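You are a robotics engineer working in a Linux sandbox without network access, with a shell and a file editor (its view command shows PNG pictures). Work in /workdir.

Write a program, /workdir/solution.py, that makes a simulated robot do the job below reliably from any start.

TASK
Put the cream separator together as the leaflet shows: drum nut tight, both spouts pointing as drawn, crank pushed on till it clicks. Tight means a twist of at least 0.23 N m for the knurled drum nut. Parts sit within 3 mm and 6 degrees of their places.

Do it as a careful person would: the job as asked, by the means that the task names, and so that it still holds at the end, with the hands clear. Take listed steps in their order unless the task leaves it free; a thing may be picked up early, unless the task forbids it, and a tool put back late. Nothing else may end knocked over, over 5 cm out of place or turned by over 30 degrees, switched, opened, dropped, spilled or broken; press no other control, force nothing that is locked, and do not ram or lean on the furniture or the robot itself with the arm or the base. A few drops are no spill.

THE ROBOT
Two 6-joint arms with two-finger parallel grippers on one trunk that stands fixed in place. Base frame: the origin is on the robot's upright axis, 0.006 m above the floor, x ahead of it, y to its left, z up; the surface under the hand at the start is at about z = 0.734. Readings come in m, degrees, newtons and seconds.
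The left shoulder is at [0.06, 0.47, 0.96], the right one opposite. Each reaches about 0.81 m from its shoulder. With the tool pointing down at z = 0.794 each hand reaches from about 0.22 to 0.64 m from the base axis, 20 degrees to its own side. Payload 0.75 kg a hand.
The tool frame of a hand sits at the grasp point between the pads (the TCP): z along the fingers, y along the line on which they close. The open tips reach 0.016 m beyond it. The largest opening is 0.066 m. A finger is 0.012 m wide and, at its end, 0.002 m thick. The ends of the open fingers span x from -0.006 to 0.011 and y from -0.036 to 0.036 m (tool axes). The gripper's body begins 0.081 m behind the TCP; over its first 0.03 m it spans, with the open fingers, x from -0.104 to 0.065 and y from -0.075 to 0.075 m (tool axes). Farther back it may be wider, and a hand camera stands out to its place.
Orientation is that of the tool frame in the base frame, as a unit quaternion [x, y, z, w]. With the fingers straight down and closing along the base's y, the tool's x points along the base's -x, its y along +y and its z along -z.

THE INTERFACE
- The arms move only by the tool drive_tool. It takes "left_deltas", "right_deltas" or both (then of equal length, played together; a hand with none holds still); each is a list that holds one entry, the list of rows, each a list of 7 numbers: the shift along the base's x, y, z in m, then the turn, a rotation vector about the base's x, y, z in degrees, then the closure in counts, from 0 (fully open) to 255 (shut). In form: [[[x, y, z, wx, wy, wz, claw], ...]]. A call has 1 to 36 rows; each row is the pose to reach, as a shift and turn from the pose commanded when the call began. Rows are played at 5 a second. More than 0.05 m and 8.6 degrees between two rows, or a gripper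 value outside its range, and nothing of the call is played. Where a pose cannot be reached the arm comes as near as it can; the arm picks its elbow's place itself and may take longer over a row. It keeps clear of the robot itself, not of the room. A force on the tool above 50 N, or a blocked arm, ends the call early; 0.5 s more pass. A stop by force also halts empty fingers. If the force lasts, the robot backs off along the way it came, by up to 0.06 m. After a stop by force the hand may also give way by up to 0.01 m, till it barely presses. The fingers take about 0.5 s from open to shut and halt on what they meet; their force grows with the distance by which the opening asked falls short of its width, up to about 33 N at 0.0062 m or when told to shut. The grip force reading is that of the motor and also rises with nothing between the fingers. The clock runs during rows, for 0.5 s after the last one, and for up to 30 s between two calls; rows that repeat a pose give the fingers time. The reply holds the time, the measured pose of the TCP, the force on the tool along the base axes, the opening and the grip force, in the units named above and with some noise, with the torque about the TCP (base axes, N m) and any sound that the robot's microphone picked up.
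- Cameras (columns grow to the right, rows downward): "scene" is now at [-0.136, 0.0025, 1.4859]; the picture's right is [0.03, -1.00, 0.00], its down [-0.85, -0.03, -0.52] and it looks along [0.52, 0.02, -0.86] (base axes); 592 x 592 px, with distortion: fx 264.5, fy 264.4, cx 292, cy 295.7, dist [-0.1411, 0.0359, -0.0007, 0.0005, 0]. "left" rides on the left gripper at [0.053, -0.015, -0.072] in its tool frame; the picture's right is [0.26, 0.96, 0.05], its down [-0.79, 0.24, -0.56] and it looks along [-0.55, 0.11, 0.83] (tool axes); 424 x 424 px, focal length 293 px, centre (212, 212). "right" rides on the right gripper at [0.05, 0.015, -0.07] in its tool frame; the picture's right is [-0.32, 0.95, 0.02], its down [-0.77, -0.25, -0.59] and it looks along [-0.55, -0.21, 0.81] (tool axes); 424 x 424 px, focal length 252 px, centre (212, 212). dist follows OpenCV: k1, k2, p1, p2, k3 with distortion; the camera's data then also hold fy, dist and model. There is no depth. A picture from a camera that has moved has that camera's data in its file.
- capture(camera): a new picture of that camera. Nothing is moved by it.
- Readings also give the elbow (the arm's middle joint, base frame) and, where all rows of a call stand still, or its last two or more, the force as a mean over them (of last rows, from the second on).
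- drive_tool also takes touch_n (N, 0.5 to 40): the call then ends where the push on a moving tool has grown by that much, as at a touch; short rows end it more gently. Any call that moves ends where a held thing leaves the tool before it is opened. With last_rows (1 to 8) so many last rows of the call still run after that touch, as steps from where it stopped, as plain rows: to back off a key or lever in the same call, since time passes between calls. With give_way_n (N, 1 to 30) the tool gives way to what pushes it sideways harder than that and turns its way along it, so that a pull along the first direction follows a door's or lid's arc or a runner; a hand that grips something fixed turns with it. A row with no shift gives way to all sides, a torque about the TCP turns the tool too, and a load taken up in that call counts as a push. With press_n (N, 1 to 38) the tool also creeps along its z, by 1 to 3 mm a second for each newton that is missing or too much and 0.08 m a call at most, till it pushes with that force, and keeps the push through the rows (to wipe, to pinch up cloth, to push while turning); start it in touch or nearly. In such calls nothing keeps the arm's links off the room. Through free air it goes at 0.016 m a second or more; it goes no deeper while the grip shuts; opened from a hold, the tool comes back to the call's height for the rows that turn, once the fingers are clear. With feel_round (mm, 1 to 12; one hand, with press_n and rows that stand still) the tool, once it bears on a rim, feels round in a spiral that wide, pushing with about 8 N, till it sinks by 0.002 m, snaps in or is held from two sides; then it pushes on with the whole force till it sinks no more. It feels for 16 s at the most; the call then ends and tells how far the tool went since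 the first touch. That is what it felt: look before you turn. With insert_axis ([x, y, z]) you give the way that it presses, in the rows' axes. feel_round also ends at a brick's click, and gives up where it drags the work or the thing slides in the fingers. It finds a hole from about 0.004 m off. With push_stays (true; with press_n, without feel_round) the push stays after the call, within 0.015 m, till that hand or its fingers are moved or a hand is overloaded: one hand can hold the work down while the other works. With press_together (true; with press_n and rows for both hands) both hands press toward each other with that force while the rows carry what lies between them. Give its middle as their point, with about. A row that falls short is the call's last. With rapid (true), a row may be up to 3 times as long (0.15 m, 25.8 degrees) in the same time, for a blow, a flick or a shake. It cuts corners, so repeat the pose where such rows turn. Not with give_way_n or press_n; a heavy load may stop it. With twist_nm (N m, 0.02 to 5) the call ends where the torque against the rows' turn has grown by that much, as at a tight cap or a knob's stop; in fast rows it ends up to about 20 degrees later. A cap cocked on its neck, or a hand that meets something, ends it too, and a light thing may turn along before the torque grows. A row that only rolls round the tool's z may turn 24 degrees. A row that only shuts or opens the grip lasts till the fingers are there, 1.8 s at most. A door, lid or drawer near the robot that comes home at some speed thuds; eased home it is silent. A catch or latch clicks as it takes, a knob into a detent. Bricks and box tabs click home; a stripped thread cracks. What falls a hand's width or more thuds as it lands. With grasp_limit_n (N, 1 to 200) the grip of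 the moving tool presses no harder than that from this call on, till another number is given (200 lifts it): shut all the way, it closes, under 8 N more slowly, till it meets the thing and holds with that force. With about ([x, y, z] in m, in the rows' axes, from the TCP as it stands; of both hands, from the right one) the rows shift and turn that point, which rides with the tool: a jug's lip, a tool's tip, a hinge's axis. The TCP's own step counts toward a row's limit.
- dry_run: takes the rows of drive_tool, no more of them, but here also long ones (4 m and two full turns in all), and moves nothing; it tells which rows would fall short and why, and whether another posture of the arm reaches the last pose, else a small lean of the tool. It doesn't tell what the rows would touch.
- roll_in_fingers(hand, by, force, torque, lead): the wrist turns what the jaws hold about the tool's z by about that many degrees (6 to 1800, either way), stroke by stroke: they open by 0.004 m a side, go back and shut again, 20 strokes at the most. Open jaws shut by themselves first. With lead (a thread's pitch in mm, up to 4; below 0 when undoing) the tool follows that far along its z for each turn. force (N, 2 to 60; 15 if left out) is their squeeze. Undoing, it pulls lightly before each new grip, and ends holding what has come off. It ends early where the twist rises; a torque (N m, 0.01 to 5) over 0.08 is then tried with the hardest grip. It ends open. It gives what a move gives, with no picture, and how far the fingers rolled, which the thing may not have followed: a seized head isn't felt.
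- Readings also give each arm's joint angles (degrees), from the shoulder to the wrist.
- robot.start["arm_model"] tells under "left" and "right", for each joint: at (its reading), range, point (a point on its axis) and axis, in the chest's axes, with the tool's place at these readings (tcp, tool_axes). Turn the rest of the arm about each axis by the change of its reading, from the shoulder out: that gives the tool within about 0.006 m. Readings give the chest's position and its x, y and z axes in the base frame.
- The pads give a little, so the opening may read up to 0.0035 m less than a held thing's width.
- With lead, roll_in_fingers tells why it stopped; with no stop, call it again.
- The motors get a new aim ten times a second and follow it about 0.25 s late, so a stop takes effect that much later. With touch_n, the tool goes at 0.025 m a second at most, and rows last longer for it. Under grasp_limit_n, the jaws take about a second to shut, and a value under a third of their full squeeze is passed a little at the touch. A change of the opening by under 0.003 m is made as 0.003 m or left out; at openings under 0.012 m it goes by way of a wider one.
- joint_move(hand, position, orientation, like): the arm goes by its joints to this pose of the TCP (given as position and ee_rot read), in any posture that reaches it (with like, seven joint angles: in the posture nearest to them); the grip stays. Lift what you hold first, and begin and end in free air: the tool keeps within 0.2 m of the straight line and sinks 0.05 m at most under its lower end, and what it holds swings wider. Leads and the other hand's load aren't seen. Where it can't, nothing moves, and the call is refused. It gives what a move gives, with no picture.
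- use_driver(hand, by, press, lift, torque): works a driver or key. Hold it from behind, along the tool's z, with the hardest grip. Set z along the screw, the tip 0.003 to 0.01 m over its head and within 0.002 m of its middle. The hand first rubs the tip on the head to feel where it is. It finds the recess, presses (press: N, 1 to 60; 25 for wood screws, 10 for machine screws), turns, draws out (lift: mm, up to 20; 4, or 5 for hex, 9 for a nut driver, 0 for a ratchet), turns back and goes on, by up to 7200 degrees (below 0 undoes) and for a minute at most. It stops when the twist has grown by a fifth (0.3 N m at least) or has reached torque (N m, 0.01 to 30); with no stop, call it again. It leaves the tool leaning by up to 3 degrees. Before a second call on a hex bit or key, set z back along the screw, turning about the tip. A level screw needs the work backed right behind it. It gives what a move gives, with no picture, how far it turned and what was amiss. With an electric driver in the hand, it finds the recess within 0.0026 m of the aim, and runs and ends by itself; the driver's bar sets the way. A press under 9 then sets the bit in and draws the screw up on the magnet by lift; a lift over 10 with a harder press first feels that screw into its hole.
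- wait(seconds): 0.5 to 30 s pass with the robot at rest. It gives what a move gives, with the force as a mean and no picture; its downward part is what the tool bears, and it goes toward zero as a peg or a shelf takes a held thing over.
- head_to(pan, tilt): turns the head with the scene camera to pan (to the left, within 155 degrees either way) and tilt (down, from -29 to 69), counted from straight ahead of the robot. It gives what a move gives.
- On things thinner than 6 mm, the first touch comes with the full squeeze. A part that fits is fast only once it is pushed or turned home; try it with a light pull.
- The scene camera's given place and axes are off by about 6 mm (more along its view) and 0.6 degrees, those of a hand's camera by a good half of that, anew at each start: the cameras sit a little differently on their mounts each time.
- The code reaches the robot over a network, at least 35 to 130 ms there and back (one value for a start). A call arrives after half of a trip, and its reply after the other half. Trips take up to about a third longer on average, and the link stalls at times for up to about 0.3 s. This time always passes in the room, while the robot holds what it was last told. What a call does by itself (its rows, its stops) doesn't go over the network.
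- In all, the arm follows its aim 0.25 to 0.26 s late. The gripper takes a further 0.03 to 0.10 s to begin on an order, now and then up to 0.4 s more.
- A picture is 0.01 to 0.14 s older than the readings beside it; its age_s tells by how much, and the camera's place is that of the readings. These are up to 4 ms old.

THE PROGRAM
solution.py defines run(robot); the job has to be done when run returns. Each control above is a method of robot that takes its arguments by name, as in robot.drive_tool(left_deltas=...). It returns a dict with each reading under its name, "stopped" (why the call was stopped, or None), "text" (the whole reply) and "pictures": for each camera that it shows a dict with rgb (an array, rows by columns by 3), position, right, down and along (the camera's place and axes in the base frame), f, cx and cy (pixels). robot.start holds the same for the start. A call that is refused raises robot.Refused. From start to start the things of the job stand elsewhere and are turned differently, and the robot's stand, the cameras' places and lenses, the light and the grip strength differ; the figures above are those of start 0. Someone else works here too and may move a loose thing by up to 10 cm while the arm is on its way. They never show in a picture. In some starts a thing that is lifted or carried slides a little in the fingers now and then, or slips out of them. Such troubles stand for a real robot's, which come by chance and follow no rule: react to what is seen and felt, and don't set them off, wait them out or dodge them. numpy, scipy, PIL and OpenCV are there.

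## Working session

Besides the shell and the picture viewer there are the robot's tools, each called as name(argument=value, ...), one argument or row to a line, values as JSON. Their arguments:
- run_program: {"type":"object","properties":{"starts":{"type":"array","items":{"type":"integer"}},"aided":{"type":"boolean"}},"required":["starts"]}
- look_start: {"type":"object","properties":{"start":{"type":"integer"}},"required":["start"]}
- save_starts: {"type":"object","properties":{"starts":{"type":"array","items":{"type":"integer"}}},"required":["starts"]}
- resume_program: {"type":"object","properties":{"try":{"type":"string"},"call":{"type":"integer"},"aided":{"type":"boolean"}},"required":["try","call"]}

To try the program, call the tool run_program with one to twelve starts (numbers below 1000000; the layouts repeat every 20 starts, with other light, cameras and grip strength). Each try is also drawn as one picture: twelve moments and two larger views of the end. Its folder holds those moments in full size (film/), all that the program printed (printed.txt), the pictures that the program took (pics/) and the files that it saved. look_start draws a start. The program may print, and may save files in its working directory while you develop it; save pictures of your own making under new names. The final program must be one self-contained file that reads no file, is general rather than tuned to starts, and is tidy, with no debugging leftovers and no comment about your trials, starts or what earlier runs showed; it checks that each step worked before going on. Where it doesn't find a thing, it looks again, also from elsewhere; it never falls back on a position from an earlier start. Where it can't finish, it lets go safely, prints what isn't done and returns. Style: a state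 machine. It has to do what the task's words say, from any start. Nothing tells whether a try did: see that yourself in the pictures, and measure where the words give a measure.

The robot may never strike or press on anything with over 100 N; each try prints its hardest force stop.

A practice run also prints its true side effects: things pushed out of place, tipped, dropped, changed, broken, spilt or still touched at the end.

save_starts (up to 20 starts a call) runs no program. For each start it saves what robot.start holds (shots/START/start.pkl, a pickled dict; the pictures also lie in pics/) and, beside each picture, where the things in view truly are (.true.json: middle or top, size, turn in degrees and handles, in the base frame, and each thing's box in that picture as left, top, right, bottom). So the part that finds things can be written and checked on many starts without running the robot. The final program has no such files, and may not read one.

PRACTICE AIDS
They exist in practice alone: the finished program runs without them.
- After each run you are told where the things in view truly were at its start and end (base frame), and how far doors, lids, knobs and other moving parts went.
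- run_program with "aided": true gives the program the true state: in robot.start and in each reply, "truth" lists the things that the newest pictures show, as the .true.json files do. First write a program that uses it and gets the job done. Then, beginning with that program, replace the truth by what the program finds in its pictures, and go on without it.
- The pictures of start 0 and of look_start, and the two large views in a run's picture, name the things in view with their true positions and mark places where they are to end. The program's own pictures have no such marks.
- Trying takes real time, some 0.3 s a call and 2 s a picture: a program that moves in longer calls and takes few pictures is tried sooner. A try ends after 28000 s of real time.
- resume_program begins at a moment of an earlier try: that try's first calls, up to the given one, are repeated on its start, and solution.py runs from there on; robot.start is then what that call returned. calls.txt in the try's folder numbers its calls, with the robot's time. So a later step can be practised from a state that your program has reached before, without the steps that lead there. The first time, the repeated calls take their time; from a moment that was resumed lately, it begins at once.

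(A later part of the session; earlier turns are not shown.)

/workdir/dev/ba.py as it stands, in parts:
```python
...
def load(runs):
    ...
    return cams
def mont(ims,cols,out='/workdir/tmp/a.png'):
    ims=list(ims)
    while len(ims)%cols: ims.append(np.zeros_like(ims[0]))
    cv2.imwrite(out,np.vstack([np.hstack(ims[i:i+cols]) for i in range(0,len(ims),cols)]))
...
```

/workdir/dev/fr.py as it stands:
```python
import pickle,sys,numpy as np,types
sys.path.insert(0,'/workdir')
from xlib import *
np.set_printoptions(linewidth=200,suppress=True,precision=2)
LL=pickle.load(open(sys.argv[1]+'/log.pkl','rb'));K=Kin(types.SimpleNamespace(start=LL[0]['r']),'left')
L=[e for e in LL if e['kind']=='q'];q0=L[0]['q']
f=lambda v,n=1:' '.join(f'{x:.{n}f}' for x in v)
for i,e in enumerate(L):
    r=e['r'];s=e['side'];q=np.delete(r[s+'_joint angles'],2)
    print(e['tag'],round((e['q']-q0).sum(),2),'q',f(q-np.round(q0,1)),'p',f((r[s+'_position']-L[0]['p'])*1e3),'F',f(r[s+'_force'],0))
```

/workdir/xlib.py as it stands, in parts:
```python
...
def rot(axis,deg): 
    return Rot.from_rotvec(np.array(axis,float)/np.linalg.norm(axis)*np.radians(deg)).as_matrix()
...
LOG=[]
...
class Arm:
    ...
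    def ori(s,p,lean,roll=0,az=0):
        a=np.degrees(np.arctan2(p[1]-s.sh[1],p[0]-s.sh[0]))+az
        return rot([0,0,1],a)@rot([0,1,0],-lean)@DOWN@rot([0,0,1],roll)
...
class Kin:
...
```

run_program(
  starts=[0],
  aided=true,
)

```text
start 0: the program ran to its end; ended at 175 s after 113 calls; force stops 0; side effects: none; picture: runs/007_start0/film.png
truly, at the start (base frame, m): rubber sealing ring middle [0.438, -0.088, 0.748], turned -91.0 degrees; disc carrier middle [0.36, 0.128, 0.77], turned 91.0 degrees; cone disc middle [0.387, 0.512, 0.77], turned -84.0 degrees; cone disc middle [0.37, 0.42, 0.77], turned 137.0 degrees; cone disc middle [0.352, 0.329, 0.77], turned 3.0 degrees; cone disc middle [0.335, 0.237, 0.77], turned 117.0 degrees; cone disc middle [0.479, 0.495, 0.77], turned -18.0 degrees; cone disc middle [0.461, 0.403, 0.77], turned 150.0 degrees; cone disc middle [0.444, 0.311, 0.77], turned 107.0 degrees; cone disc middle [0.427, 0.22, 0.77], turned -35.0 degrees; brass top disc middle [0.638, 0.542, 0.75], turned 89.0 degrees; drum cover middle [0.323, -0.02, 0.776], turned 165.0 degrees; white milk spout middle [0.612, -0.186, 0.772], turned -84.0 degrees; yellow cream spout middle [0.689, 0.12, 0.764], turned -102.0 degrees; float chamber middle [0.656, 0.329, 0.757], turned 38.0 degrees; red float middle [0.605, -0.039, 0.748], turned -45.0 degrees
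truly, at the end (base frame, m): rubber sealing ring middle [0.438, -0.088, 0.748], turned -91.0 degrees; disc carrier middle [0.36, 0.128, 0.77], turned 91.0 degrees; cone disc middle [0.387, 0.512, 0.77], turned -84.0 degrees; cone disc middle [0.37, 0.42, 0.77], turned 137.0 degrees; cone disc middle [0.352, 0.329, 0.77], turned 3.0 degrees; cone disc middle [0.335, 0.237, 0.77], turned 117.0 degrees; cone disc middle [0.479, 0.495, 0.77], turned -18.0 degrees; cone disc middle [0.461, 0.403, 0.77], turned 150.0 degrees; cone disc middle [0.444, 0.311, 0.77], turned 107.0 degrees; cone disc middle [0.427, 0.22, 0.77], turned -35.0 degrees; brass top disc middle [0.638, 0.542, 0.75], turned 89.0 degrees; drum cover middle [0.323, -0.02, 0.776], turned 165.0 degrees; white milk spout middle [0.612, -0.186, 0.772], turned -84.0 degrees; yellow cream spout middle [0.689, 0.12, 0.764], turned -102.0 degrees; float chamber middle [0.656, 0.329, 0.757], turned 38.0 degrees; red float middle [0.605, -0.039, 0.748], turned -45.0 degrees
 'pictures'] [0.5521, 0.2238, 0.7805] [-8.3, 3.5, -1.9]
[0.5522, 0.2237, 0.7809] [-7.1, 2.5, -2.2] [-7.62, 3.49, -2.03]
[0.5522, 0.2237, 0.7809] [-6.7, 3.6, -1.9] [-7.59, 3.49, -2.06]
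up 50 [0.5515, 0.2237, 0.8178] [0.8, -0.1, -7.6]
jm 148.2 [0.5525, 0.2233, 0.8183] [4.3, -2.9, -3.3] None
left cmd [0.56 0.22 0.8 ] err [-1.8  0.8 -4.2] [ 0.5  0.8 -0.3] None
left cmd [0.56 0.22 0.73] err [-1.9  1.1 24.5] [0.5 0.7 0.1] stopped in row 11 (left hand): the force on the tool changed by as much as was asked; the commanded pose now lies on the row's line, as far along as the tool got
time_s: 152.4
left_position: [0.5581, 0.2211, 0.7545]
left_ee_rot: [0.224, 0.952, -0.047, 0.204]
left_force: [-3.2, 0.9, 3.4]
left_ft_torque: [0.12, -0.26, 0.24]
left_opening: 0.0659
left_grasp_force: 0.1
left_joint angles: [26.6, 43.8, 0.0, 87.7, -0.3, 24.4, 0.3]
left_elbow: [0.2841, 0.3579, 1.1359]
right_position: [0.2474, -0.56, 1.1544]
right_ee_rot: [0.219, 0.976, 0.009, 0.003]
right_force: [-0.9, 2.9, -2.5]
right_ft_torque: [-0.08, 0.0, -0.04]
right_opening: 0.0659
right_grasp_force: 0.0
right_joint angles: [-26.6, -25.6, 0.0, 96.6, 1.1, 109.0, -1.1]
right_elbow: [-0.0082, -0.436, 1.2561]
left joints allow a turn about the tool's z of: [170.0, -170.0]
chest position: [-0.0002, -0.0001, 0.9599]
chest axes: [[1.0, 0.0, 0.0003], [0.0, 1.0, 0.0], [-0.0003, 0.0, 1.0]]
head pan, tilt: [2.0, 58.8]
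stopped in row 11 (left hand): the force on the tool changed by as much as was asked; the commanded pose now lies on the row's line, as far along as the tool got
['stopped', 'text', 'time_s', 'left_position', 'left_ee_rot', 'left_force', 'left_ft_torque', 'left_opening', 'left_grasp_force', 'left_joint angles', 'left_elbow', "left joints allow a turn about the tool's z of", 'chest position', 'chest axes', 'head pan, tilt', 'stopped in row 11 (left hand)', 'truth', 'pictures'] [0.5581, 0.2211, 0.7545] [-3.2, 0.9, 3.4]
[0.5581, 0.2211, 0.7545] [-3.1, 2.0, 3.7] [-2.89, 1.19, 3.87]
[0.5581, 0.2211, 0.7545] [-3.4, 1.1, 3.3] [-3.33, 1.42, 3.31]
up 50 [0.5542, 0.2227, 0.79] [2.4, -1.5, -8.0]
jm 157.5 [0.5518, 0.2231, 0.811] [0.8, -1.4, -7.8] None
left cmd [0.56 0.22 0.8 ] err [-2.8  1.2 -4.8] [ 0.4  0.7 -0.3] None
left cmd [0.5  0.22 0.9 ] err [ -0.5   1.2 -21. ] [ 1.1  1.9 -0. ] None
0 0.0659 0.1 161.8
60 0.05 0.1 163.1
120 0.0349 0.1 164.3
180 0.0191 0.0 165.7
220 0.0101 0.0 166.8
240 0.004 0.1 168.2
250 0.0022 0.1 169.8
255 0.0 25.7 171.0
240 0.004 0.0 172.4
120 0.0349 0.0 173.7
0 0.0659 0.0 175.1
```

```bash
cd /workdir; python3 dev/fr.py runs/007_start0
```

```text
zero 0.0 q 0.1 0.2 1.2 -0.1 -0.2 0.4 p -2.6 1.0 -9.6 F -14 12 -4
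j0 0.05 q 0.1 0.2 1.2 -0.1 -0.2 0.4 p -2.6 1.0 -9.7 F -14 12 -4
j0 0.1 q 0.1 0.2 1.2 -0.1 -0.2 0.4 p -2.6 1.0 -9.6 F -13 11 -5
j0 0.15 q 0.1 0.2 1.1 0.0 -0.2 0.0 p -2.5 0.6 -9.2 F -14 12 -5
j0 0.2 q 0.1 0.2 1.1 0.0 -0.2 0.0 p -2.4 0.6 -9.2 F -6 6 0
j0 0.25 q 0.1 0.3 1.0 0.0 -0.2 0.0 p -2.1 0.3 -9.9 F -14 13 -6
j0 0.3 q 0.2 0.3 1.0 0.0 -0.2 0.0 p -2.4 -0.0 -9.9 F -12 12 -6
j0 0.35 q 0.2 0.3 1.0 0.0 -0.2 0.0 p -2.9 -0.2 -10.0 F -12 11 -5
j0 0.4 q 0.3 0.3 1.0 0.0 -0.2 0.0 p -3.3 -0.7 -10.0 F -12 13 -6
j0 0.45 q 0.4 0.4 0.7 0.0 -0.2 0.2 p -3.6 -2.4 -8.8 F -14 14 -7
j0 0.5 q 0.4 0.4 0.7 0.0 -0.2 0.2 p -3.6 -2.4 -8.8 F -8 9 -3
j0 0.45 q 0.4 0.5 0.6 0.0 -0.2 0.2 p -3.4 -2.6 -8.8 F -12 11 -4
j0 0.4 q 0.4 0.5 0.6 0.0 -0.2 0.2 p -3.4 -2.6 -8.8 F -10 9 -4
j0 0.35 q 0.4 0.5 0.6 0.0 -0.2 0.2 p -3.4 -2.6 -8.8 F -3 2 1
j0 0.3 q 0.4 0.5 0.6 0.0 -0.2 0.2 p -3.4 -2.6 -8.8 F -2 1 2
j0 0.25 q 0.4 0.5 0.6 0.0 -0.2 0.2 p -2.7 -2.2 -9.0 F -11 10 -4
j0 0.2 q 0.3 0.5 0.6 0.0 -0.2 0.2 p -2.4 -1.9 -9.0 F -12 10 -5
j0 0.15 q 0.3 0.5 0.6 0.0 -0.2 0.1 p -2.2 -1.5 -9.1 F -11 9 -4
j0 0.1 q 0.2 0.5 0.6 0.0 -0.2 0.0 p -1.4 -1.0 -9.1 F -12 9 -4
j0 0.05 q 0.1 0.5 0.6 0.0 -0.2 -0.1 p -1.0 -0.5 -9.1 F -11 10 -5
j0 0.0 q 0.1 0.5 0.6 0.0 -0.2 -0.1 p -1.0 -0.5 -9.1 F -11 9 -4
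j2 0.1 q 0.1 0.6 0.6 0.0 0.0 -0.1 p -1.5 -0.0 -9.6 F -15 13 -7
j2 0.2 q 0.1 0.6 0.4 0.0 0.1 -0.1 p -1.3 -0.0 -9.2 F -3 3 2
j2 0.3 q 0.1 0.6 0.4 0.0 0.1 -0.1 p -1.3 -0.0 -9.2 F 2 -2 5
j2 0.4 q 0.1 0.6 0.9 0.0 -0.2 -0.1 p -1.2 0.2 -12.0 F 5 -5 5
j2 0.5 q 0.1 0.6 1.3 0.0 -0.4 -0.1 p -1.5 0.7 -14.6 F 7 -6 5
j2 0.6 q 0.1 0.6 1.8 0.0 -0.6 -0.1 p -1.9 1.0 -17.2 F -8 7 -5
j2 0.7 q 0.1 0.6 1.8 0.0 -0.6 -0.1 p -1.9 1.0 -17.2 F -5 4 -2
j2 0.8 q 0.1 0.6 1.8 0.0 -0.7 -0.1 p -1.9 1.0 -17.5 F 8 -6 5
j2 0.9 q 0.1 0.6 1.5 0.0 0.1 -0.1 p -3.3 2.4 -16.8 F -12 12 -7
j2 1.0 q 0.1 0.6 1.5 0.0 0.1 -0.1 p -3.3 2.4 -16.8 F -1 -0 2
j2 0.9 q 0.1 0.6 1.5 0.0 0.1 -0.1 p -3.3 2.4 -16.8 F -5 5 -2
j2 0.8 q 0.1 0.6 1.5 0.0 0.1 -0.1 p -3.3 2.4 -16.8 F -14 12 -5
j2 0.7 q 0.1 0.6 1.3 0.0 0.1 -0.1 p -3.0 2.3 -15.3 F -4 5 -0
j2 0.6 q 0.1 0.6 1.3 0.0 0.1 -0.1 p -2.9 2.2 -15.1 F -14 12 -6
j2 0.5 q 0.1 0.6 1.0 0.0 0.2 -0.1 p -2.5 1.7 -13.3 F -12 11 -5
j2 0.4 q 0.1 0.6 1.0 0.0 0.2 -0.1 p -2.5 1.7 -13.3 F -12 10 -5
j2 0.3 q 0.1 0.7 0.4 0.0 0.4 -0.1 p -1.5 0.7 -10.2 F -14 12 -6
j2 0.2 q 0.1 0.7 0.4 0.0 0.1 -0.1 p -0.9 -0.1 -9.9 F 5 -5 7
j2 0.1 q 0.1 0.7 0.4 0.0 0.1 -0.1 p -1.0 0.1 -10.3 F -5 4 -2
j2 0.0 q 0.1 0.7 0.4 0.0 0.1 -0.1 p -1.0 -0.0 -10.3 F -6 6 -2
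j4 0.15 q 0.1 0.7 0.4 0.0 0.1 -0.1 p -1.0 0.1 -10.3 F -5 4 -1
j4 0.3 q 0.1 0.7 0.4 0.0 0.1 -0.1 p -1.0 -0.0 -10.3 F 4 -3 5
j4 0.45 q 0.1 0.7 0.2 0.0 0.6 -0.1 p -1.7 1.1 -9.6 F -15 14 -8
j4 0.6 q 0.1 0.7 0.2 0.0 0.6 -0.1 p -1.7 1.1 -9.6 F -15 14 -7
j4 0.75 q 0.1 0.7 0.2 0.0 0.7 -0.1 p -1.7 1.1 -9.6 F 3 -4 5
j4 0.9 q 0.1 0.7 0.2 0.0 1.0 -0.1 p -2.6 1.8 -10.2 F -14 12 -8
j4 1.05 q 0.1 0.7 0.2 0.0 1.0 -0.1 p -2.6 1.8 -10.2 F -4 4 0
j4 1.2 q 0.1 0.7 0.5 0.0 1.0 -0.1 p -3.4 2.3 -12.0 F 5 -6 6
j4 1.35 q 0.1 0.7 0.3 0.0 1.5 -0.1 p -3.9 3.0 -11.1 F -15 13 -7
j4 1.5 q 0.1 0.7 0.3 0.0 1.5 -0.1 p -4.0 3.0 -11.1 F -14 14 -8
j4 1.35 q 0.1 0.7 0.3 0.0 1.5 -0.1 p -4.0 3.0 -11.1 F -15 12 -7
j4 1.2 q 0.1 0.7 0.3 0.0 1.5 -0.1 p -4.0 3.0 -11.1 F -10 8 -3
j4 1.05 q 0.1 0.7 0.3 0.0 1.5 -0.1 p -3.9 3.0 -11.1 F -9 8 -3
j4 0.9 q 0.1 0.8 -0.1 0.0 1.5 -0.1 p -3.1 2.3 -9.6 F -13 12 -4
j4 0.75 q 0.1 0.8 -0.1 0.0 1.5 -0.1 p -3.0 2.2 -9.6 F -8 7 -1
j4 0.6 q 0.1 0.8 -0.1 0.0 1.3 -0.1 p -2.6 1.8 -9.3 F -4 3 1
j4 0.45 q 0.1 0.8 -0.1 0.0 1.2 -0.1 p -2.4 1.6 -8.9 F -9 8 -1
j4 0.3 q 0.1 0.8 -0.1 0.0 1.2 -0.1 p -2.4 1.6 -8.9 F -9 8 -2
j4 0.15 q 0.1 0.8 -0.1 0.0 1.1 -0.1 p -2.0 1.3 -8.8 F -9 8 -3
j4 0.0 q 0.0 0.8 -0.1 0.3 0.4 -0.1 p -0.5 -0.2 -8.0 F 2 -1 5
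out 12.0 q 2.8 3.6 -2.5 2.8 3.1 2.9 p -26.2 -27.3 -24.4 F -14 15 -7
back 0.0 q 0.0 2.6 0.4 0.5 -0.1 -0.1 p 0.6 -2.5 -29.2 F 18 -16 6
out 12.0 q 3.1 3.6 -2.5 2.5 3.0 3.2 p -27.1 -29.1 -24.2 F -15 16 -7
back 0.0 q 0.1 2.7 0.1 0.3 0.1 0.0 p 0.4 -3.0 -28.7 F 18 -17 5
out 12.0 q 2.9 3.8 -2.6 2.6 2.8 2.9 p -25.7 -28.8 -25.4 F -14 15 -7
back 0.0 q 0.1 2.8 0.0 0.2 0.2 0.2 p 0.6 -2.7 -29.0 F 18 -18 6
out 12.0 q 2.9 3.3 -1.9 2.6 2.4 3.0 p -26.6 -28.2 -24.0 F -14 16 -7
back 0.0 q 0.1 2.8 -0.1 0.2 0.5 0.2 p -0.0 -2.3 -28.5 F 9 -9 0
off 6.0 q 1.4 2.8 -0.4 1.4 1.0 1.2 p -12.8 -14.1 -27.9 F -5 4 -5
dither1,12,1 0.0 q 0.1 1.8 0.7 0.0 -0.1 0.1 p -0.1 -0.5 -23.4 F -1 -1 -3
off -6.0 q -1.2 1.1 1.9 -1.6 -1.5 -1.2 p 12.3 12.3 -21.3 F 18 -16 6
dither1,12,1 0.0 q 0.1 1.1 0.3 0.0 0.1 0.0 p -0.1 0.1 -13.8 F -3 3 -1
off 6.0 q 1.4 2.0 -0.9 1.2 1.4 1.7 p -12.8 -13.1 -16.7 F -15 15 -8
dither1,30,1 0.0 q 0.1 1.9 0.5 0.1 0.0 0.0 p 0.2 -0.7 -23.1 F -2 2 -4
off -6.0 q -1.3 1.3 1.4 -1.3 -1.1 -1.1 p 13.0 13.1 -21.3 F 14 -13 3
dither1,30,1 0.0 q -0.1 1.3 0.4 0.2 0.0 -0.1 p 0.7 -0.1 -15.9 F 2 -2 0
off 6.0 q 1.4 1.6 -0.2 1.3 0.9 1.5 p -13.0 -12.9 -15.7 F -10 10 -4
dither1,16,2 0.0 q 0.0 1.3 0.1 0.0 0.3 0.2 p 0.3 0.1 -14.9 F -4 4 -3
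off -6.0 q -1.3 1.2 1.6 -1.3 -1.3 -1.4 p 12.8 13.1 -21.3 F 15 -14 4
dither1,16,2 0.0 q 0.2 1.4 0.7 -0.1 -0.2 0.4 p -0.6 -0.8 -19.3 F 3 -5 1
off 6.0 q 1.5 1.8 -0.5 1.1 1.3 1.5 p -13.6 -13.0 -16.5 F -14 15 -7
dither1.5,16,2 0.0 q 0.1 1.6 0.5 0.0 -0.2 0.4 p 0.7 -0.7 -19.3 F 12 -12 5
off -6.0 q -1.3 1.0 2.0 -1.2 -1.7 -1.2 p 12.9 12.9 -21.1 F 18 -17 6
dither1.5,16,2 0.0 q 0.0 1.3 -0.3 0.0 0.7 0.1 p 0.5 0.2 -12.2 F -1 2 1
```

```bash
cd /workdir
cat > x_fric.py <<'E'
def jm(A,p,R):
    A.last=A.r.joint_move(hand=A.side,position=list(map(float,p)),orientation=list(map(float,Rot.from_matrix(R).as_quat())));A.p=np.array(p,float);A.R=R;return A.last
def main(robot):
    L=Arm(robot,'left'); R=Arm(robot,'right');K=Kin(robot,'left')
    p=[0.25,-0.56,1.15]; R.go(p,R.ori(p,0))
    p=np.array([0.49,0.07,1.04]); jm(L,p,L.ori(p,25));R0=L.R
    rad=np.array([.43,-.40,0]);rad/=np.linalg.norm(rad);tan=np.cross([0,0,1],rad)
    def go(tag,a,p,R):
        L.go(p,R,quiet=True);LOG[-1].update(tag=tag,a=a)
    for i in range(10): go('tiny',i%2*.01,p+rad*1e-5*(i%2),R0)
    for i in range(10): go('alt.2',i%2*.2,p+rad*2e-4*(i%2),R0)
    for i in range(10): go('alt1',i%2*1,p-rad*1e-3*(i%2),R0)
    for i in list(range(25))+list(range(25,-1,-1)): go('rad',i*.1,p-rad*1e-4*i,R0)
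    for i in list(range(20))+list(range(20,-1,-1)): go('pitch',i*.05,p,rot(tan,-i*.05)@R0)
    for i in list(range(20))+list(range(20,-1,-1)): go('tan',i*.2,p+tan*2e-4*i,R0)
E
cat xlib.py x_fric.py > solution.py; cat > dev/plot.py <<'E'
import numpy as np,cv2
def plot(series,out='/workdir/tmp/a.png',W=1500,H=130,x=None):
    ims=[]
    for name,ys in series:
        ys=np.array(ys,float).reshape(len(ys),-1);im=np.full((H,W,3),255,np.uint8);lo,hi=np.nanmin(ys),np.nanmax(ys)+1e-9
        for k in range(ys.shape[1]):
            P=np.c_[np.linspace(50,W-10,len(ys)),H-8-(ys[:,k]-lo)/(hi-lo)*(H-16)].astype(np.int32);c=[(200,0,0),(0,0,220),(0,150,0)][k%3]
            cv2.polylines(im,[P],0,c)
            for p in P: cv2.circle(im,tuple(map(int,p)),2,c,-1)
        for t,y in((f'{hi:.2f}',12),(name,H//2),(f'{lo:.2f}',H-4)): cv2.putText(im,t,(0,y),0,.4,0)
        im[-1]=128;ims.append(im)
    cv2.imwrite(out,np.vstack(ims))
E
cat > dev/fr.py <<'E'
import pickle,sys,numpy as np
from plot import *
L=[e for e in pickle.load(open(sys.argv[1]+'/log.pkl','rb')) if 'a' in e]
rad=np.array([.43,-.40,0]);rad/=np.linalg.norm(rad);tan=np.cross([0,0,1],rad)
F=np.array([e['r'].get('left_mean force',e['r']['left_force']) for e in L]);P=np.array([e['r']['left_position']-L[0]['p'] for e in L])*1e3;Q=np.array([e['r']['left_joint angles'] for e in L]);Q-=Q[0]
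plot([('cmd',[e['a'] for e in L]),('Frad',F@rad),('Ftan',F@tan),('prad',P@rad),('ptan',P@tan),('pz',P[:,2]),('q124',Q[:,[1,3,5]]),('q35',Q[:,[4,6]])])
E
```

```text
(no output)
```

run_program(
  starts=[0],
  aided=true,
)

```text
start 0: the program ran to its end; ended at 195 s after 165 calls; force stops 0; side effects: none; picture: runs/008_start0/film.png
truly, at the start (base frame, m): rubber sealing ring middle [0.438, -0.088, 0.748], turned -91.0 degrees; disc carrier middle [0.36, 0.128, 0.77], turned 91.0 degrees; cone disc middle [0.387, 0.512, 0.77], turned -84.0 degrees; cone disc middle [0.37, 0.42, 0.77], turned 137.0 degrees; cone disc middle [0.352, 0.329, 0.77], turned 3.0 degrees; cone disc middle [0.335, 0.237, 0.77], turned 117.0 degrees; cone disc middle [0.479, 0.495, 0.77], turned -18.0 degrees; cone disc middle [0.461, 0.403, 0.77], turned 150.0 degrees; cone disc middle [0.444, 0.311, 0.77], turned 107.0 degrees; cone disc middle [0.427, 0.22, 0.77], turned -35.0 degrees; brass top disc middle [0.638, 0.542, 0.75], turned 89.0 degrees; drum cover middle [0.323, -0.02, 0.776], turned 165.0 degrees; white milk spout middle [0.612, -0.186, 0.772], turned -84.0 degrees; yellow cream spout middle [0.689, 0.12, 0.764], turned -102.0 degrees; float chamber middle [0.656, 0.329, 0.757], turned 38.0 degrees; red float middle [0.605, -0.039, 0.748], turned -45.0 degrees
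truly, at the end (base frame, m): rubber sealing ring middle [0.438, -0.088, 0.748], turned -91.0 degrees; disc carrier middle [0.36, 0.128, 0.77], turned 91.0 degrees; cone disc middle [0.387, 0.512, 0.77], turned -84.0 degrees; cone disc middle [0.37, 0.42, 0.77], turned 137.0 degrees; cone disc middle [0.352, 0.329, 0.77], turned 3.0 degrees; cone disc middle [0.335, 0.237, 0.77], turned 117.0 degrees; cone disc middle [0.479, 0.495, 0.77], turned -18.0 degrees; cone disc middle [0.461, 0.403, 0.77], turned 150.0 degrees; cone disc middle [0.444, 0.311, 0.77], turned 107.0 degrees; cone disc middle [0.427, 0.22, 0.77], turned -35.0 degrees; brass top disc middle [0.638, 0.542, 0.75], turned 89.0 degrees; drum cover middle [0.323, -0.02, 0.776], turned 165.0 degrees; white milk spout middle [0.612, -0.186, 0.772], turned -84.0 degrees; yellow cream spout middle [0.689, 0.12, 0.764], turned -102.0 degrees; float chamber middle [0.656, 0.329, 0.757], turned 38.0 degrees; red float middle [0.605, -0.039, 0.748], turned -45.0 degrees
right cmd [ 0.25 -0.56  1.15] err [-3.  -0.5  4.5] [ 0.8 -0.5 -0.2] None
```

```bash
cd /workdir; python3 dev/fr.py runs/008_start0
```

```text
(no output)
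```

View /workdir/tmp/a.png

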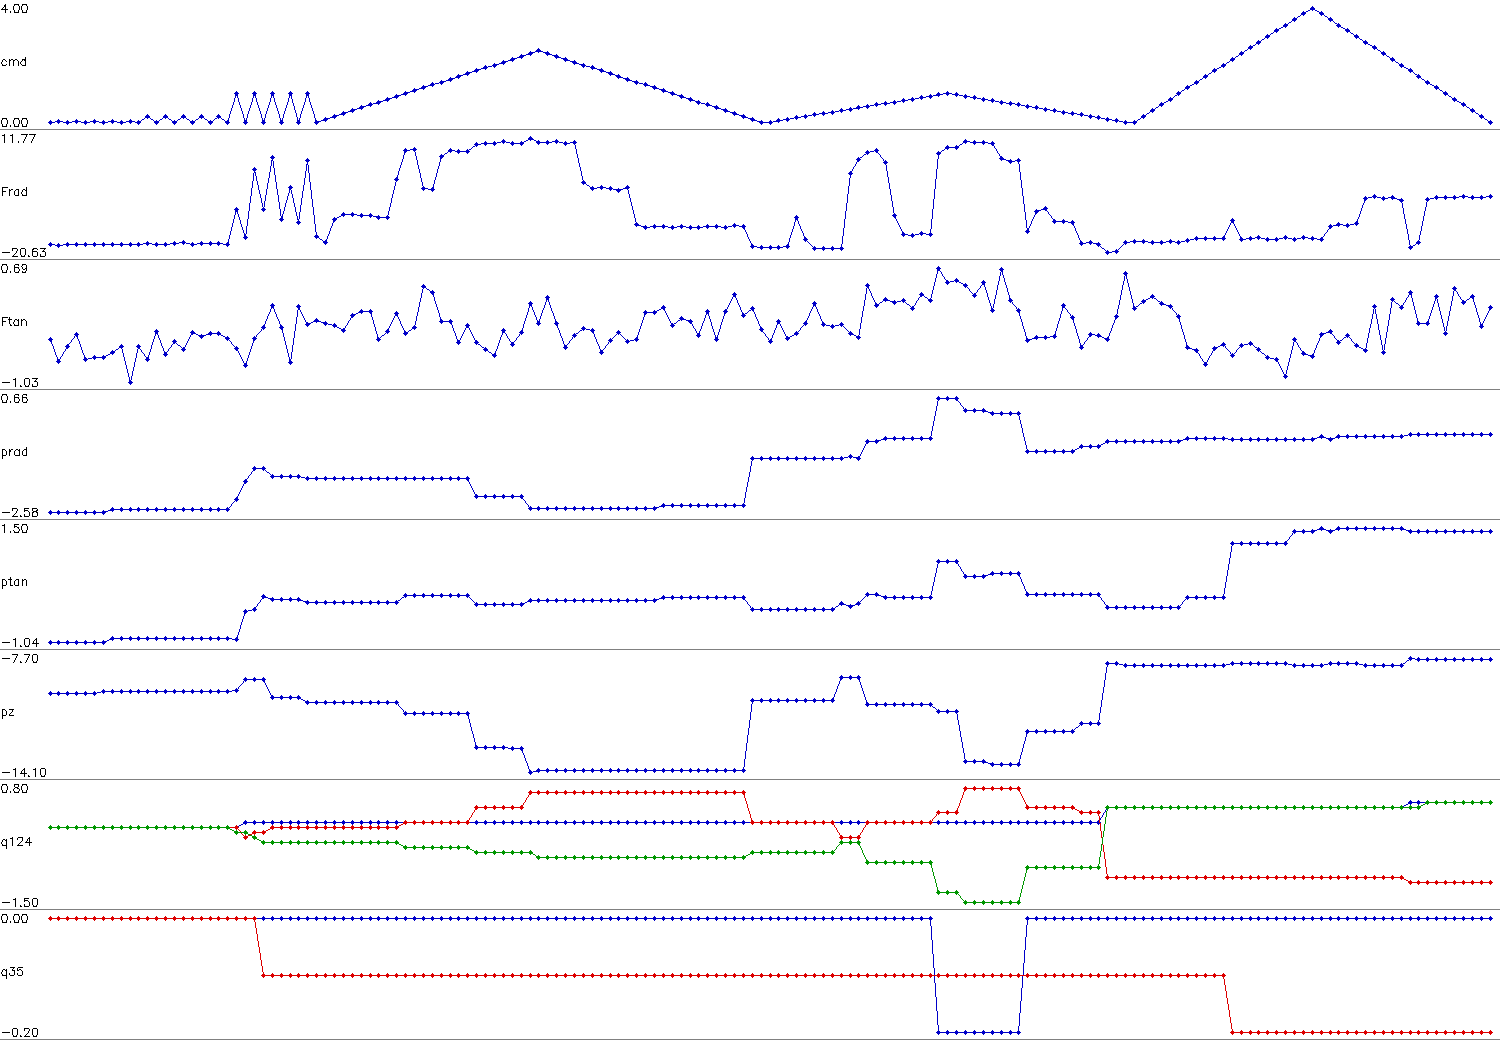

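```bash
cd /workdir; ls -la . src dev runs; cat xlib.py; cat src/a_head.py
```

```text
.:
total 84
drwxr-xr-x  9 agent agent 4096 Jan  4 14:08 .
drwxr-xr-x 22 root  root  4096 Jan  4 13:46 ..
-rw-r--r--  1 agent agent  798 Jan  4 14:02 crop.py
drwxr-xr-x  2 agent agent 4096 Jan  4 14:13 dev
-rw-r--r--  1 agent agent  400 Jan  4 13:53 geo.py
-rw-r--r--  1 agent agent  684 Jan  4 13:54 mo.py
-rw-r--r--  1 agent agent  573 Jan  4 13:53 mont.py
drwxr-xr-x  2 agent agent 4096 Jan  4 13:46 pics
drwxr-xr-x  9 agent agent 4096 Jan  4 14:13 runs
drwxr-xr-x 22 agent agent 4096 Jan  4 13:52 shots
-rw-r--r--  1 agent agent  695 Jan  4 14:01 show.py
-rw-r--r--  1 agent agent 4881 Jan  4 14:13 solution.py
drwxr-xr-x  2 agent agent 4096 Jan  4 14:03 src
drwxr-xr-x  3 agent agent 4096 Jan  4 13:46 start0
drwxr-xr-x  2 agent agent 4096 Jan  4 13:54 tmp
-rw-r--r--  1 agent agent 2565 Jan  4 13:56 x_close.py
-rw-r--r--  1 agent agent  976 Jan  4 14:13 x_fric.py
-rw-r--r--  1 agent agent  788 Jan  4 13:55 x_survey.py
-rw-r--r--  1 agent agent 3905 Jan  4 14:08 xlib.py

dev:
total 324
drwxr-xr-x 2 agent agent  4096 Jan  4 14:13 .
drwxr-xr-x 9 agent agent  4096 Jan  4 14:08 ..
-rw-r--r-- 1 agent agent 11624 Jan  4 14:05 ba.py
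-rw-r--r-- 1 agent agent 16918 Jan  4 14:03 cams1.pkl
-rw-r--r-- 1 agent agent  1202 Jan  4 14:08 e1.py
-rw-r--r-- 1 agent agent  1553 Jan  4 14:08 e2.py
-rw-r--r-- 1 agent agent 83420 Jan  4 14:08 err0.pkl
-rw-r--r-- 1 agent agent   552 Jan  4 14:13 fr.py
-rw-r--r-- 1 agent agent  1660 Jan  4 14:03 init0.py
-rw-r--r-- 1 agent agent   692 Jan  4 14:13 plot.py
-rw-r--r-- 1 agent agent   617 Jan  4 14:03 s1.py
-rw-r--r-- 1 agent agent  1896 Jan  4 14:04 s2.py
-rw-r--r-- 1 agent agent  1563 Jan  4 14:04 s3.py
-rw-r--r-- 1 agent agent  2890 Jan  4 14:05 s4.py
-rw-r--r-- 1 agent agent  1329 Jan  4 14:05 s5.py
-rw-r--r-- 1 agent agent   932 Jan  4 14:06 s6.py
-rw-r--r-- 1 agent agent  1214 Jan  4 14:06 s7.py
-rw-r--r-- 1 agent agent 42654 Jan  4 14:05 state.pkl
-rw-r--r-- 1 agent agent 49594 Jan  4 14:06 state2.pkl
-rw-r--r-- 1 agent agent 51219 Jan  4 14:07 state3.pkl
-rw-r--r-- 1 agent agent   752 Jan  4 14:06 v.py

runs:
total 36
drwxr-xr-x 9 agent agent 4096 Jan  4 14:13 .
drwxr-xr-x 9 agent agent 4096 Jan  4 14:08 ..
drwxr-xr-x 3 agent agent 4096 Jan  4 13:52 002_start1
drwxr-xr-x 4 agent agent 4096 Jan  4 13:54 003_start0
drwxr-xr-x 4 agent agent 4096 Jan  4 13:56 004_start0
drwxr-xr-x 4 agent agent 4096 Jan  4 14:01 005_start0
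drwxr-xr-x 4 agent agent 4096 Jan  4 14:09 006_start0
drwxr-xr-x 4 agent agent 4096 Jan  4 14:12 007_start0
drwxr-xr-x 4 agent agent 4096 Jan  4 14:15 008_start0

src:
total 12
drwxr-xr-x 2 agent agent 4096 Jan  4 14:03 .
drwxr-xr-x 9 agent agent 4096 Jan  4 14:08 ..
-rw-r--r-- 1 agent agent 2026 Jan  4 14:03 a_head.py
import numpy as np, pickle, cv2
from scipy.spatial.transform import Rotation as Rot
def rot(axis,deg): 
    return Rot.from_rotvec(np.array(axis,float)/np.linalg.norm(axis)*np.radians(deg)).as_matrix()
DOWN=np.diag([-1.,1,-1])
LOG=[]
def strip(r): return {k:v for k,v in r.items() if k not in('pictures',)}
class Arm:
    def __init__(s, robot, side):
        s.r=robot; s.side=side; s.last=robot.start
        s.p=np.array(s.last[side+'_position']); s.R=Rot.from_quat(s.last[side+'_ee_rot']).as_matrix(); s.g=0
        s.sh=np.array([0.06,0.47 if side=='left' else -0.47,0.96])
        pic=robot.start['pictures'][side]
        s.cp=s.R.T@(pic['position']-s.p); s.cR=s.R.T@np.array([pic['right'],pic['down'],pic['along']]).T
    def ori(s,p,lean,roll=0,az=0):
        a=np.degrees(np.arctan2(p[1]-s.sh[1],p[0]-s.sh[0]))+az
        return rot([0,0,1],a)@rot([0,1,0],-lean)@DOWN@rot([0,0,1],roll)
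    def reach(s,p,R): return np.linalg.norm(p-0.2*R[:,2]-s.sh)
    def go(s,p,R=None,g=None,step=0.03,hold=2,quiet=False,**kw):
        if g is not None: s.g=g
        if R is None: R=s.R
        p=np.array(p,float)
        d=p-s.p; w=Rot.from_matrix(R@s.R.T).as_rotvec(degrees=True)
        n=int(max(1,np.ceil(np.linalg.norm(d)/step),np.ceil(np.linalg.norm(w)/7)))
        rows=[[*map(float,d*k/n),*map(float,w*k/n),s.g] for k in range(1,n+1)]
        rows+=[rows[-1]]*hold
        s.last=s.r.drive_tool(**{s.side+'_deltas':[rows[:36]]},**kw)
        s.p=p; s.R=R
        LOG.append(dict(kind='go',side=s.side,p=p,R=R,g=s.g,r=strip(s.last)))
        if not quiet or s.last['stopped']: print(s.side,'cmd',np.round(p,4),'err',np.round((s.last[s.side+'_position']-p)*1e3,1),np.round((Rot.from_quat(s.last[s.side+'_ee_rot'])*Rot.from_matrix(R).inv()).as_rotvec(degrees=True),1),s.last['stopped'])
        return s.last
    def snap(s,tag=''):
        r=s.r.capture(camera=s.side)
        LOG.append(dict(kind='pic',side=s.side,tag=tag,pic=r['pictures'][s.side],r=strip(s.last),truth=r.get('truth'),p=s.p,R=s.R))
        return r['pictures'][s.side]
    def look(s,t,dist,lean,roll=0,az=0,tag='',up=0.3):
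        t=np.array(t,float)
        while True:
            R=s.ori(t,lean,roll,az)
            v=s.cR@np.array([0,-up,1.]); v/=np.linalg.norm(v)
            p=t-R@(s.cp+v*dist)
            if s.reach(p,R)<0.59 or lean>80: break
            lean+=3
        s.go(p,R,quiet=True); return s.snap(tag)
def scene(robot,tag=''):
    r=robot.capture(camera='scene'); LOG.append(dict(kind='pic',side='scene',tag=tag,pic=r['pictures']['scene'],truth=r.get('truth')));return r['pictures']['scene']
def run(robot):
    LOG.clear(); LOG.append(dict(kind='start',r=dict(robot.start)))
    try: main(robot)
    finally: pickle.dump(LOG,open('log.pkl','wb'))
class Kin:
    def __init__(s,robot,side):
        m=robot.start['arm_model'][side];k=[0,1,3,4,5,6];c=np.array(robot.start['chest position'])
        s.at=np.array(m['at'])[k];s.pt=np.array(m['point'])[k]+c;s.ax=np.array(m['axis'])[k];s.p=np.array(m['tcp'])+c;s.R=Rot.from_matrix(np.array(m['tool_axes']).T).as_matrix()
    def fk(s,q):
        R=np.eye(3);t=np.zeros(3);A=[];P=[]
        for j in range(6):
            a=R@s.ax[j];p=R@s.pt[j]+t;A.append(a);P.append(p);M=rot(a,q[j]-s.at[j]);R=M@R;t=p+M@(t-p)
        p=R@s.p+t;A=np.array(A);return p,R@s.R,np.vstack([np.cross(A,p-np.array(P)).T,A.T])
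    def ik(s,p,R,q):
        q=np.array(q,float)
        for i in range(20):
            p1,R1,J=s.fk(q);q+=np.degrees(np.linalg.solve(J,np.r_[p-p1,Rot.from_matrix(R@R1.T).as_rotvec()]))
        return q
def playq(A,K,qs,tag,**kw):
    rows=[]
    for q in qs:
        p,R,_=K.fk(q);rows.append([*map(float,p-A.p),*map(float,Rot.from_matrix(R@A.R.T).as_rotvec(degrees=True)),A.g])
    A.last=A.r.drive_tool(**{A.side+'_deltas':[rows]},**kw);A.p,A.R=p,R
    LOG.append(dict(kind='q',tag=tag,side=A.side,q=np.array(qs[-1]),p=p,R=R,r=strip(A.last)));return A.last
"""Puts a cream separator together with two arms, guided by the hand cameras."""
import cv2
import numpy as np
from scipy.spatial import ConvexHull
from scipy.spatial.transform import Rotation

MM = 0.001
X, Y, Z = np.eye(3)


# ---------------------------------------------------------------- geometry

def unit(v):
    v = np.asarray(v, float)
    return v / (np.linalg.norm(v, axis=-1, keepdims=True) + 1e-12)


def spin(vector):
    """Rotation matrix of a rotation vector in radians."""
    return cv2.Rodrigues(np.asarray(vector, float))[0]


def turn(axis, degrees):
    return spin(unit(axis) * np.radians(degrees))


def rotvec(matrix):
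    return Rotation.from_matrix(matrix).as_rotvec()


def between(a, b):
    """The smallest rotation that takes direction a to direction b."""
    a, b = unit(a), unit(b)
    axis = np.cross(a, b)
    return spin(unit(axis) * np.arctan2(np.linalg.norm(axis), a @ b))


def angle(a, b):
    return float(np.degrees(np.arccos(np.clip(unit(a) @ unit(b), -1, 1))))


def heading(v):
    return float(np.degrees(np.arctan2(v[1], v[0])))


def wrap(degrees):
    return (degrees + 180.0) % 360.0 - 180.0


class Pose:
    """A rigid transform."""

    def __init__(self, p=(0, 0, 0), R=None):
        self.p = np.array(p, float)
        self.R = np.eye(3) if R is None else np.array(R, float)

    def __matmul__(self, other):
        return Pose(self.p + self.R @ other.p, self.R @ other.R)

    def __call__(self, points):
        return np.asarray(points, float) @ self.R.T + self.p

    def inv(self):
        return Pose(-self.R.T @ self.p, self.R.T)

    def shifted(self, by):
        return Pose(self.p + by, self.R)

    def turned(self, R, about=None):
        about = self.p if about is None else about
        return Pose(about + R @ (self.p - about), R @ self.R)

    def towards(self, other, share):
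        return Pose(self.p + share * (other.p - self.p), spin(share * rotvec(other.R @ self.R.T)) @ self.R)

    @property
    def axis(self):
        return self.R[:, 2]
```

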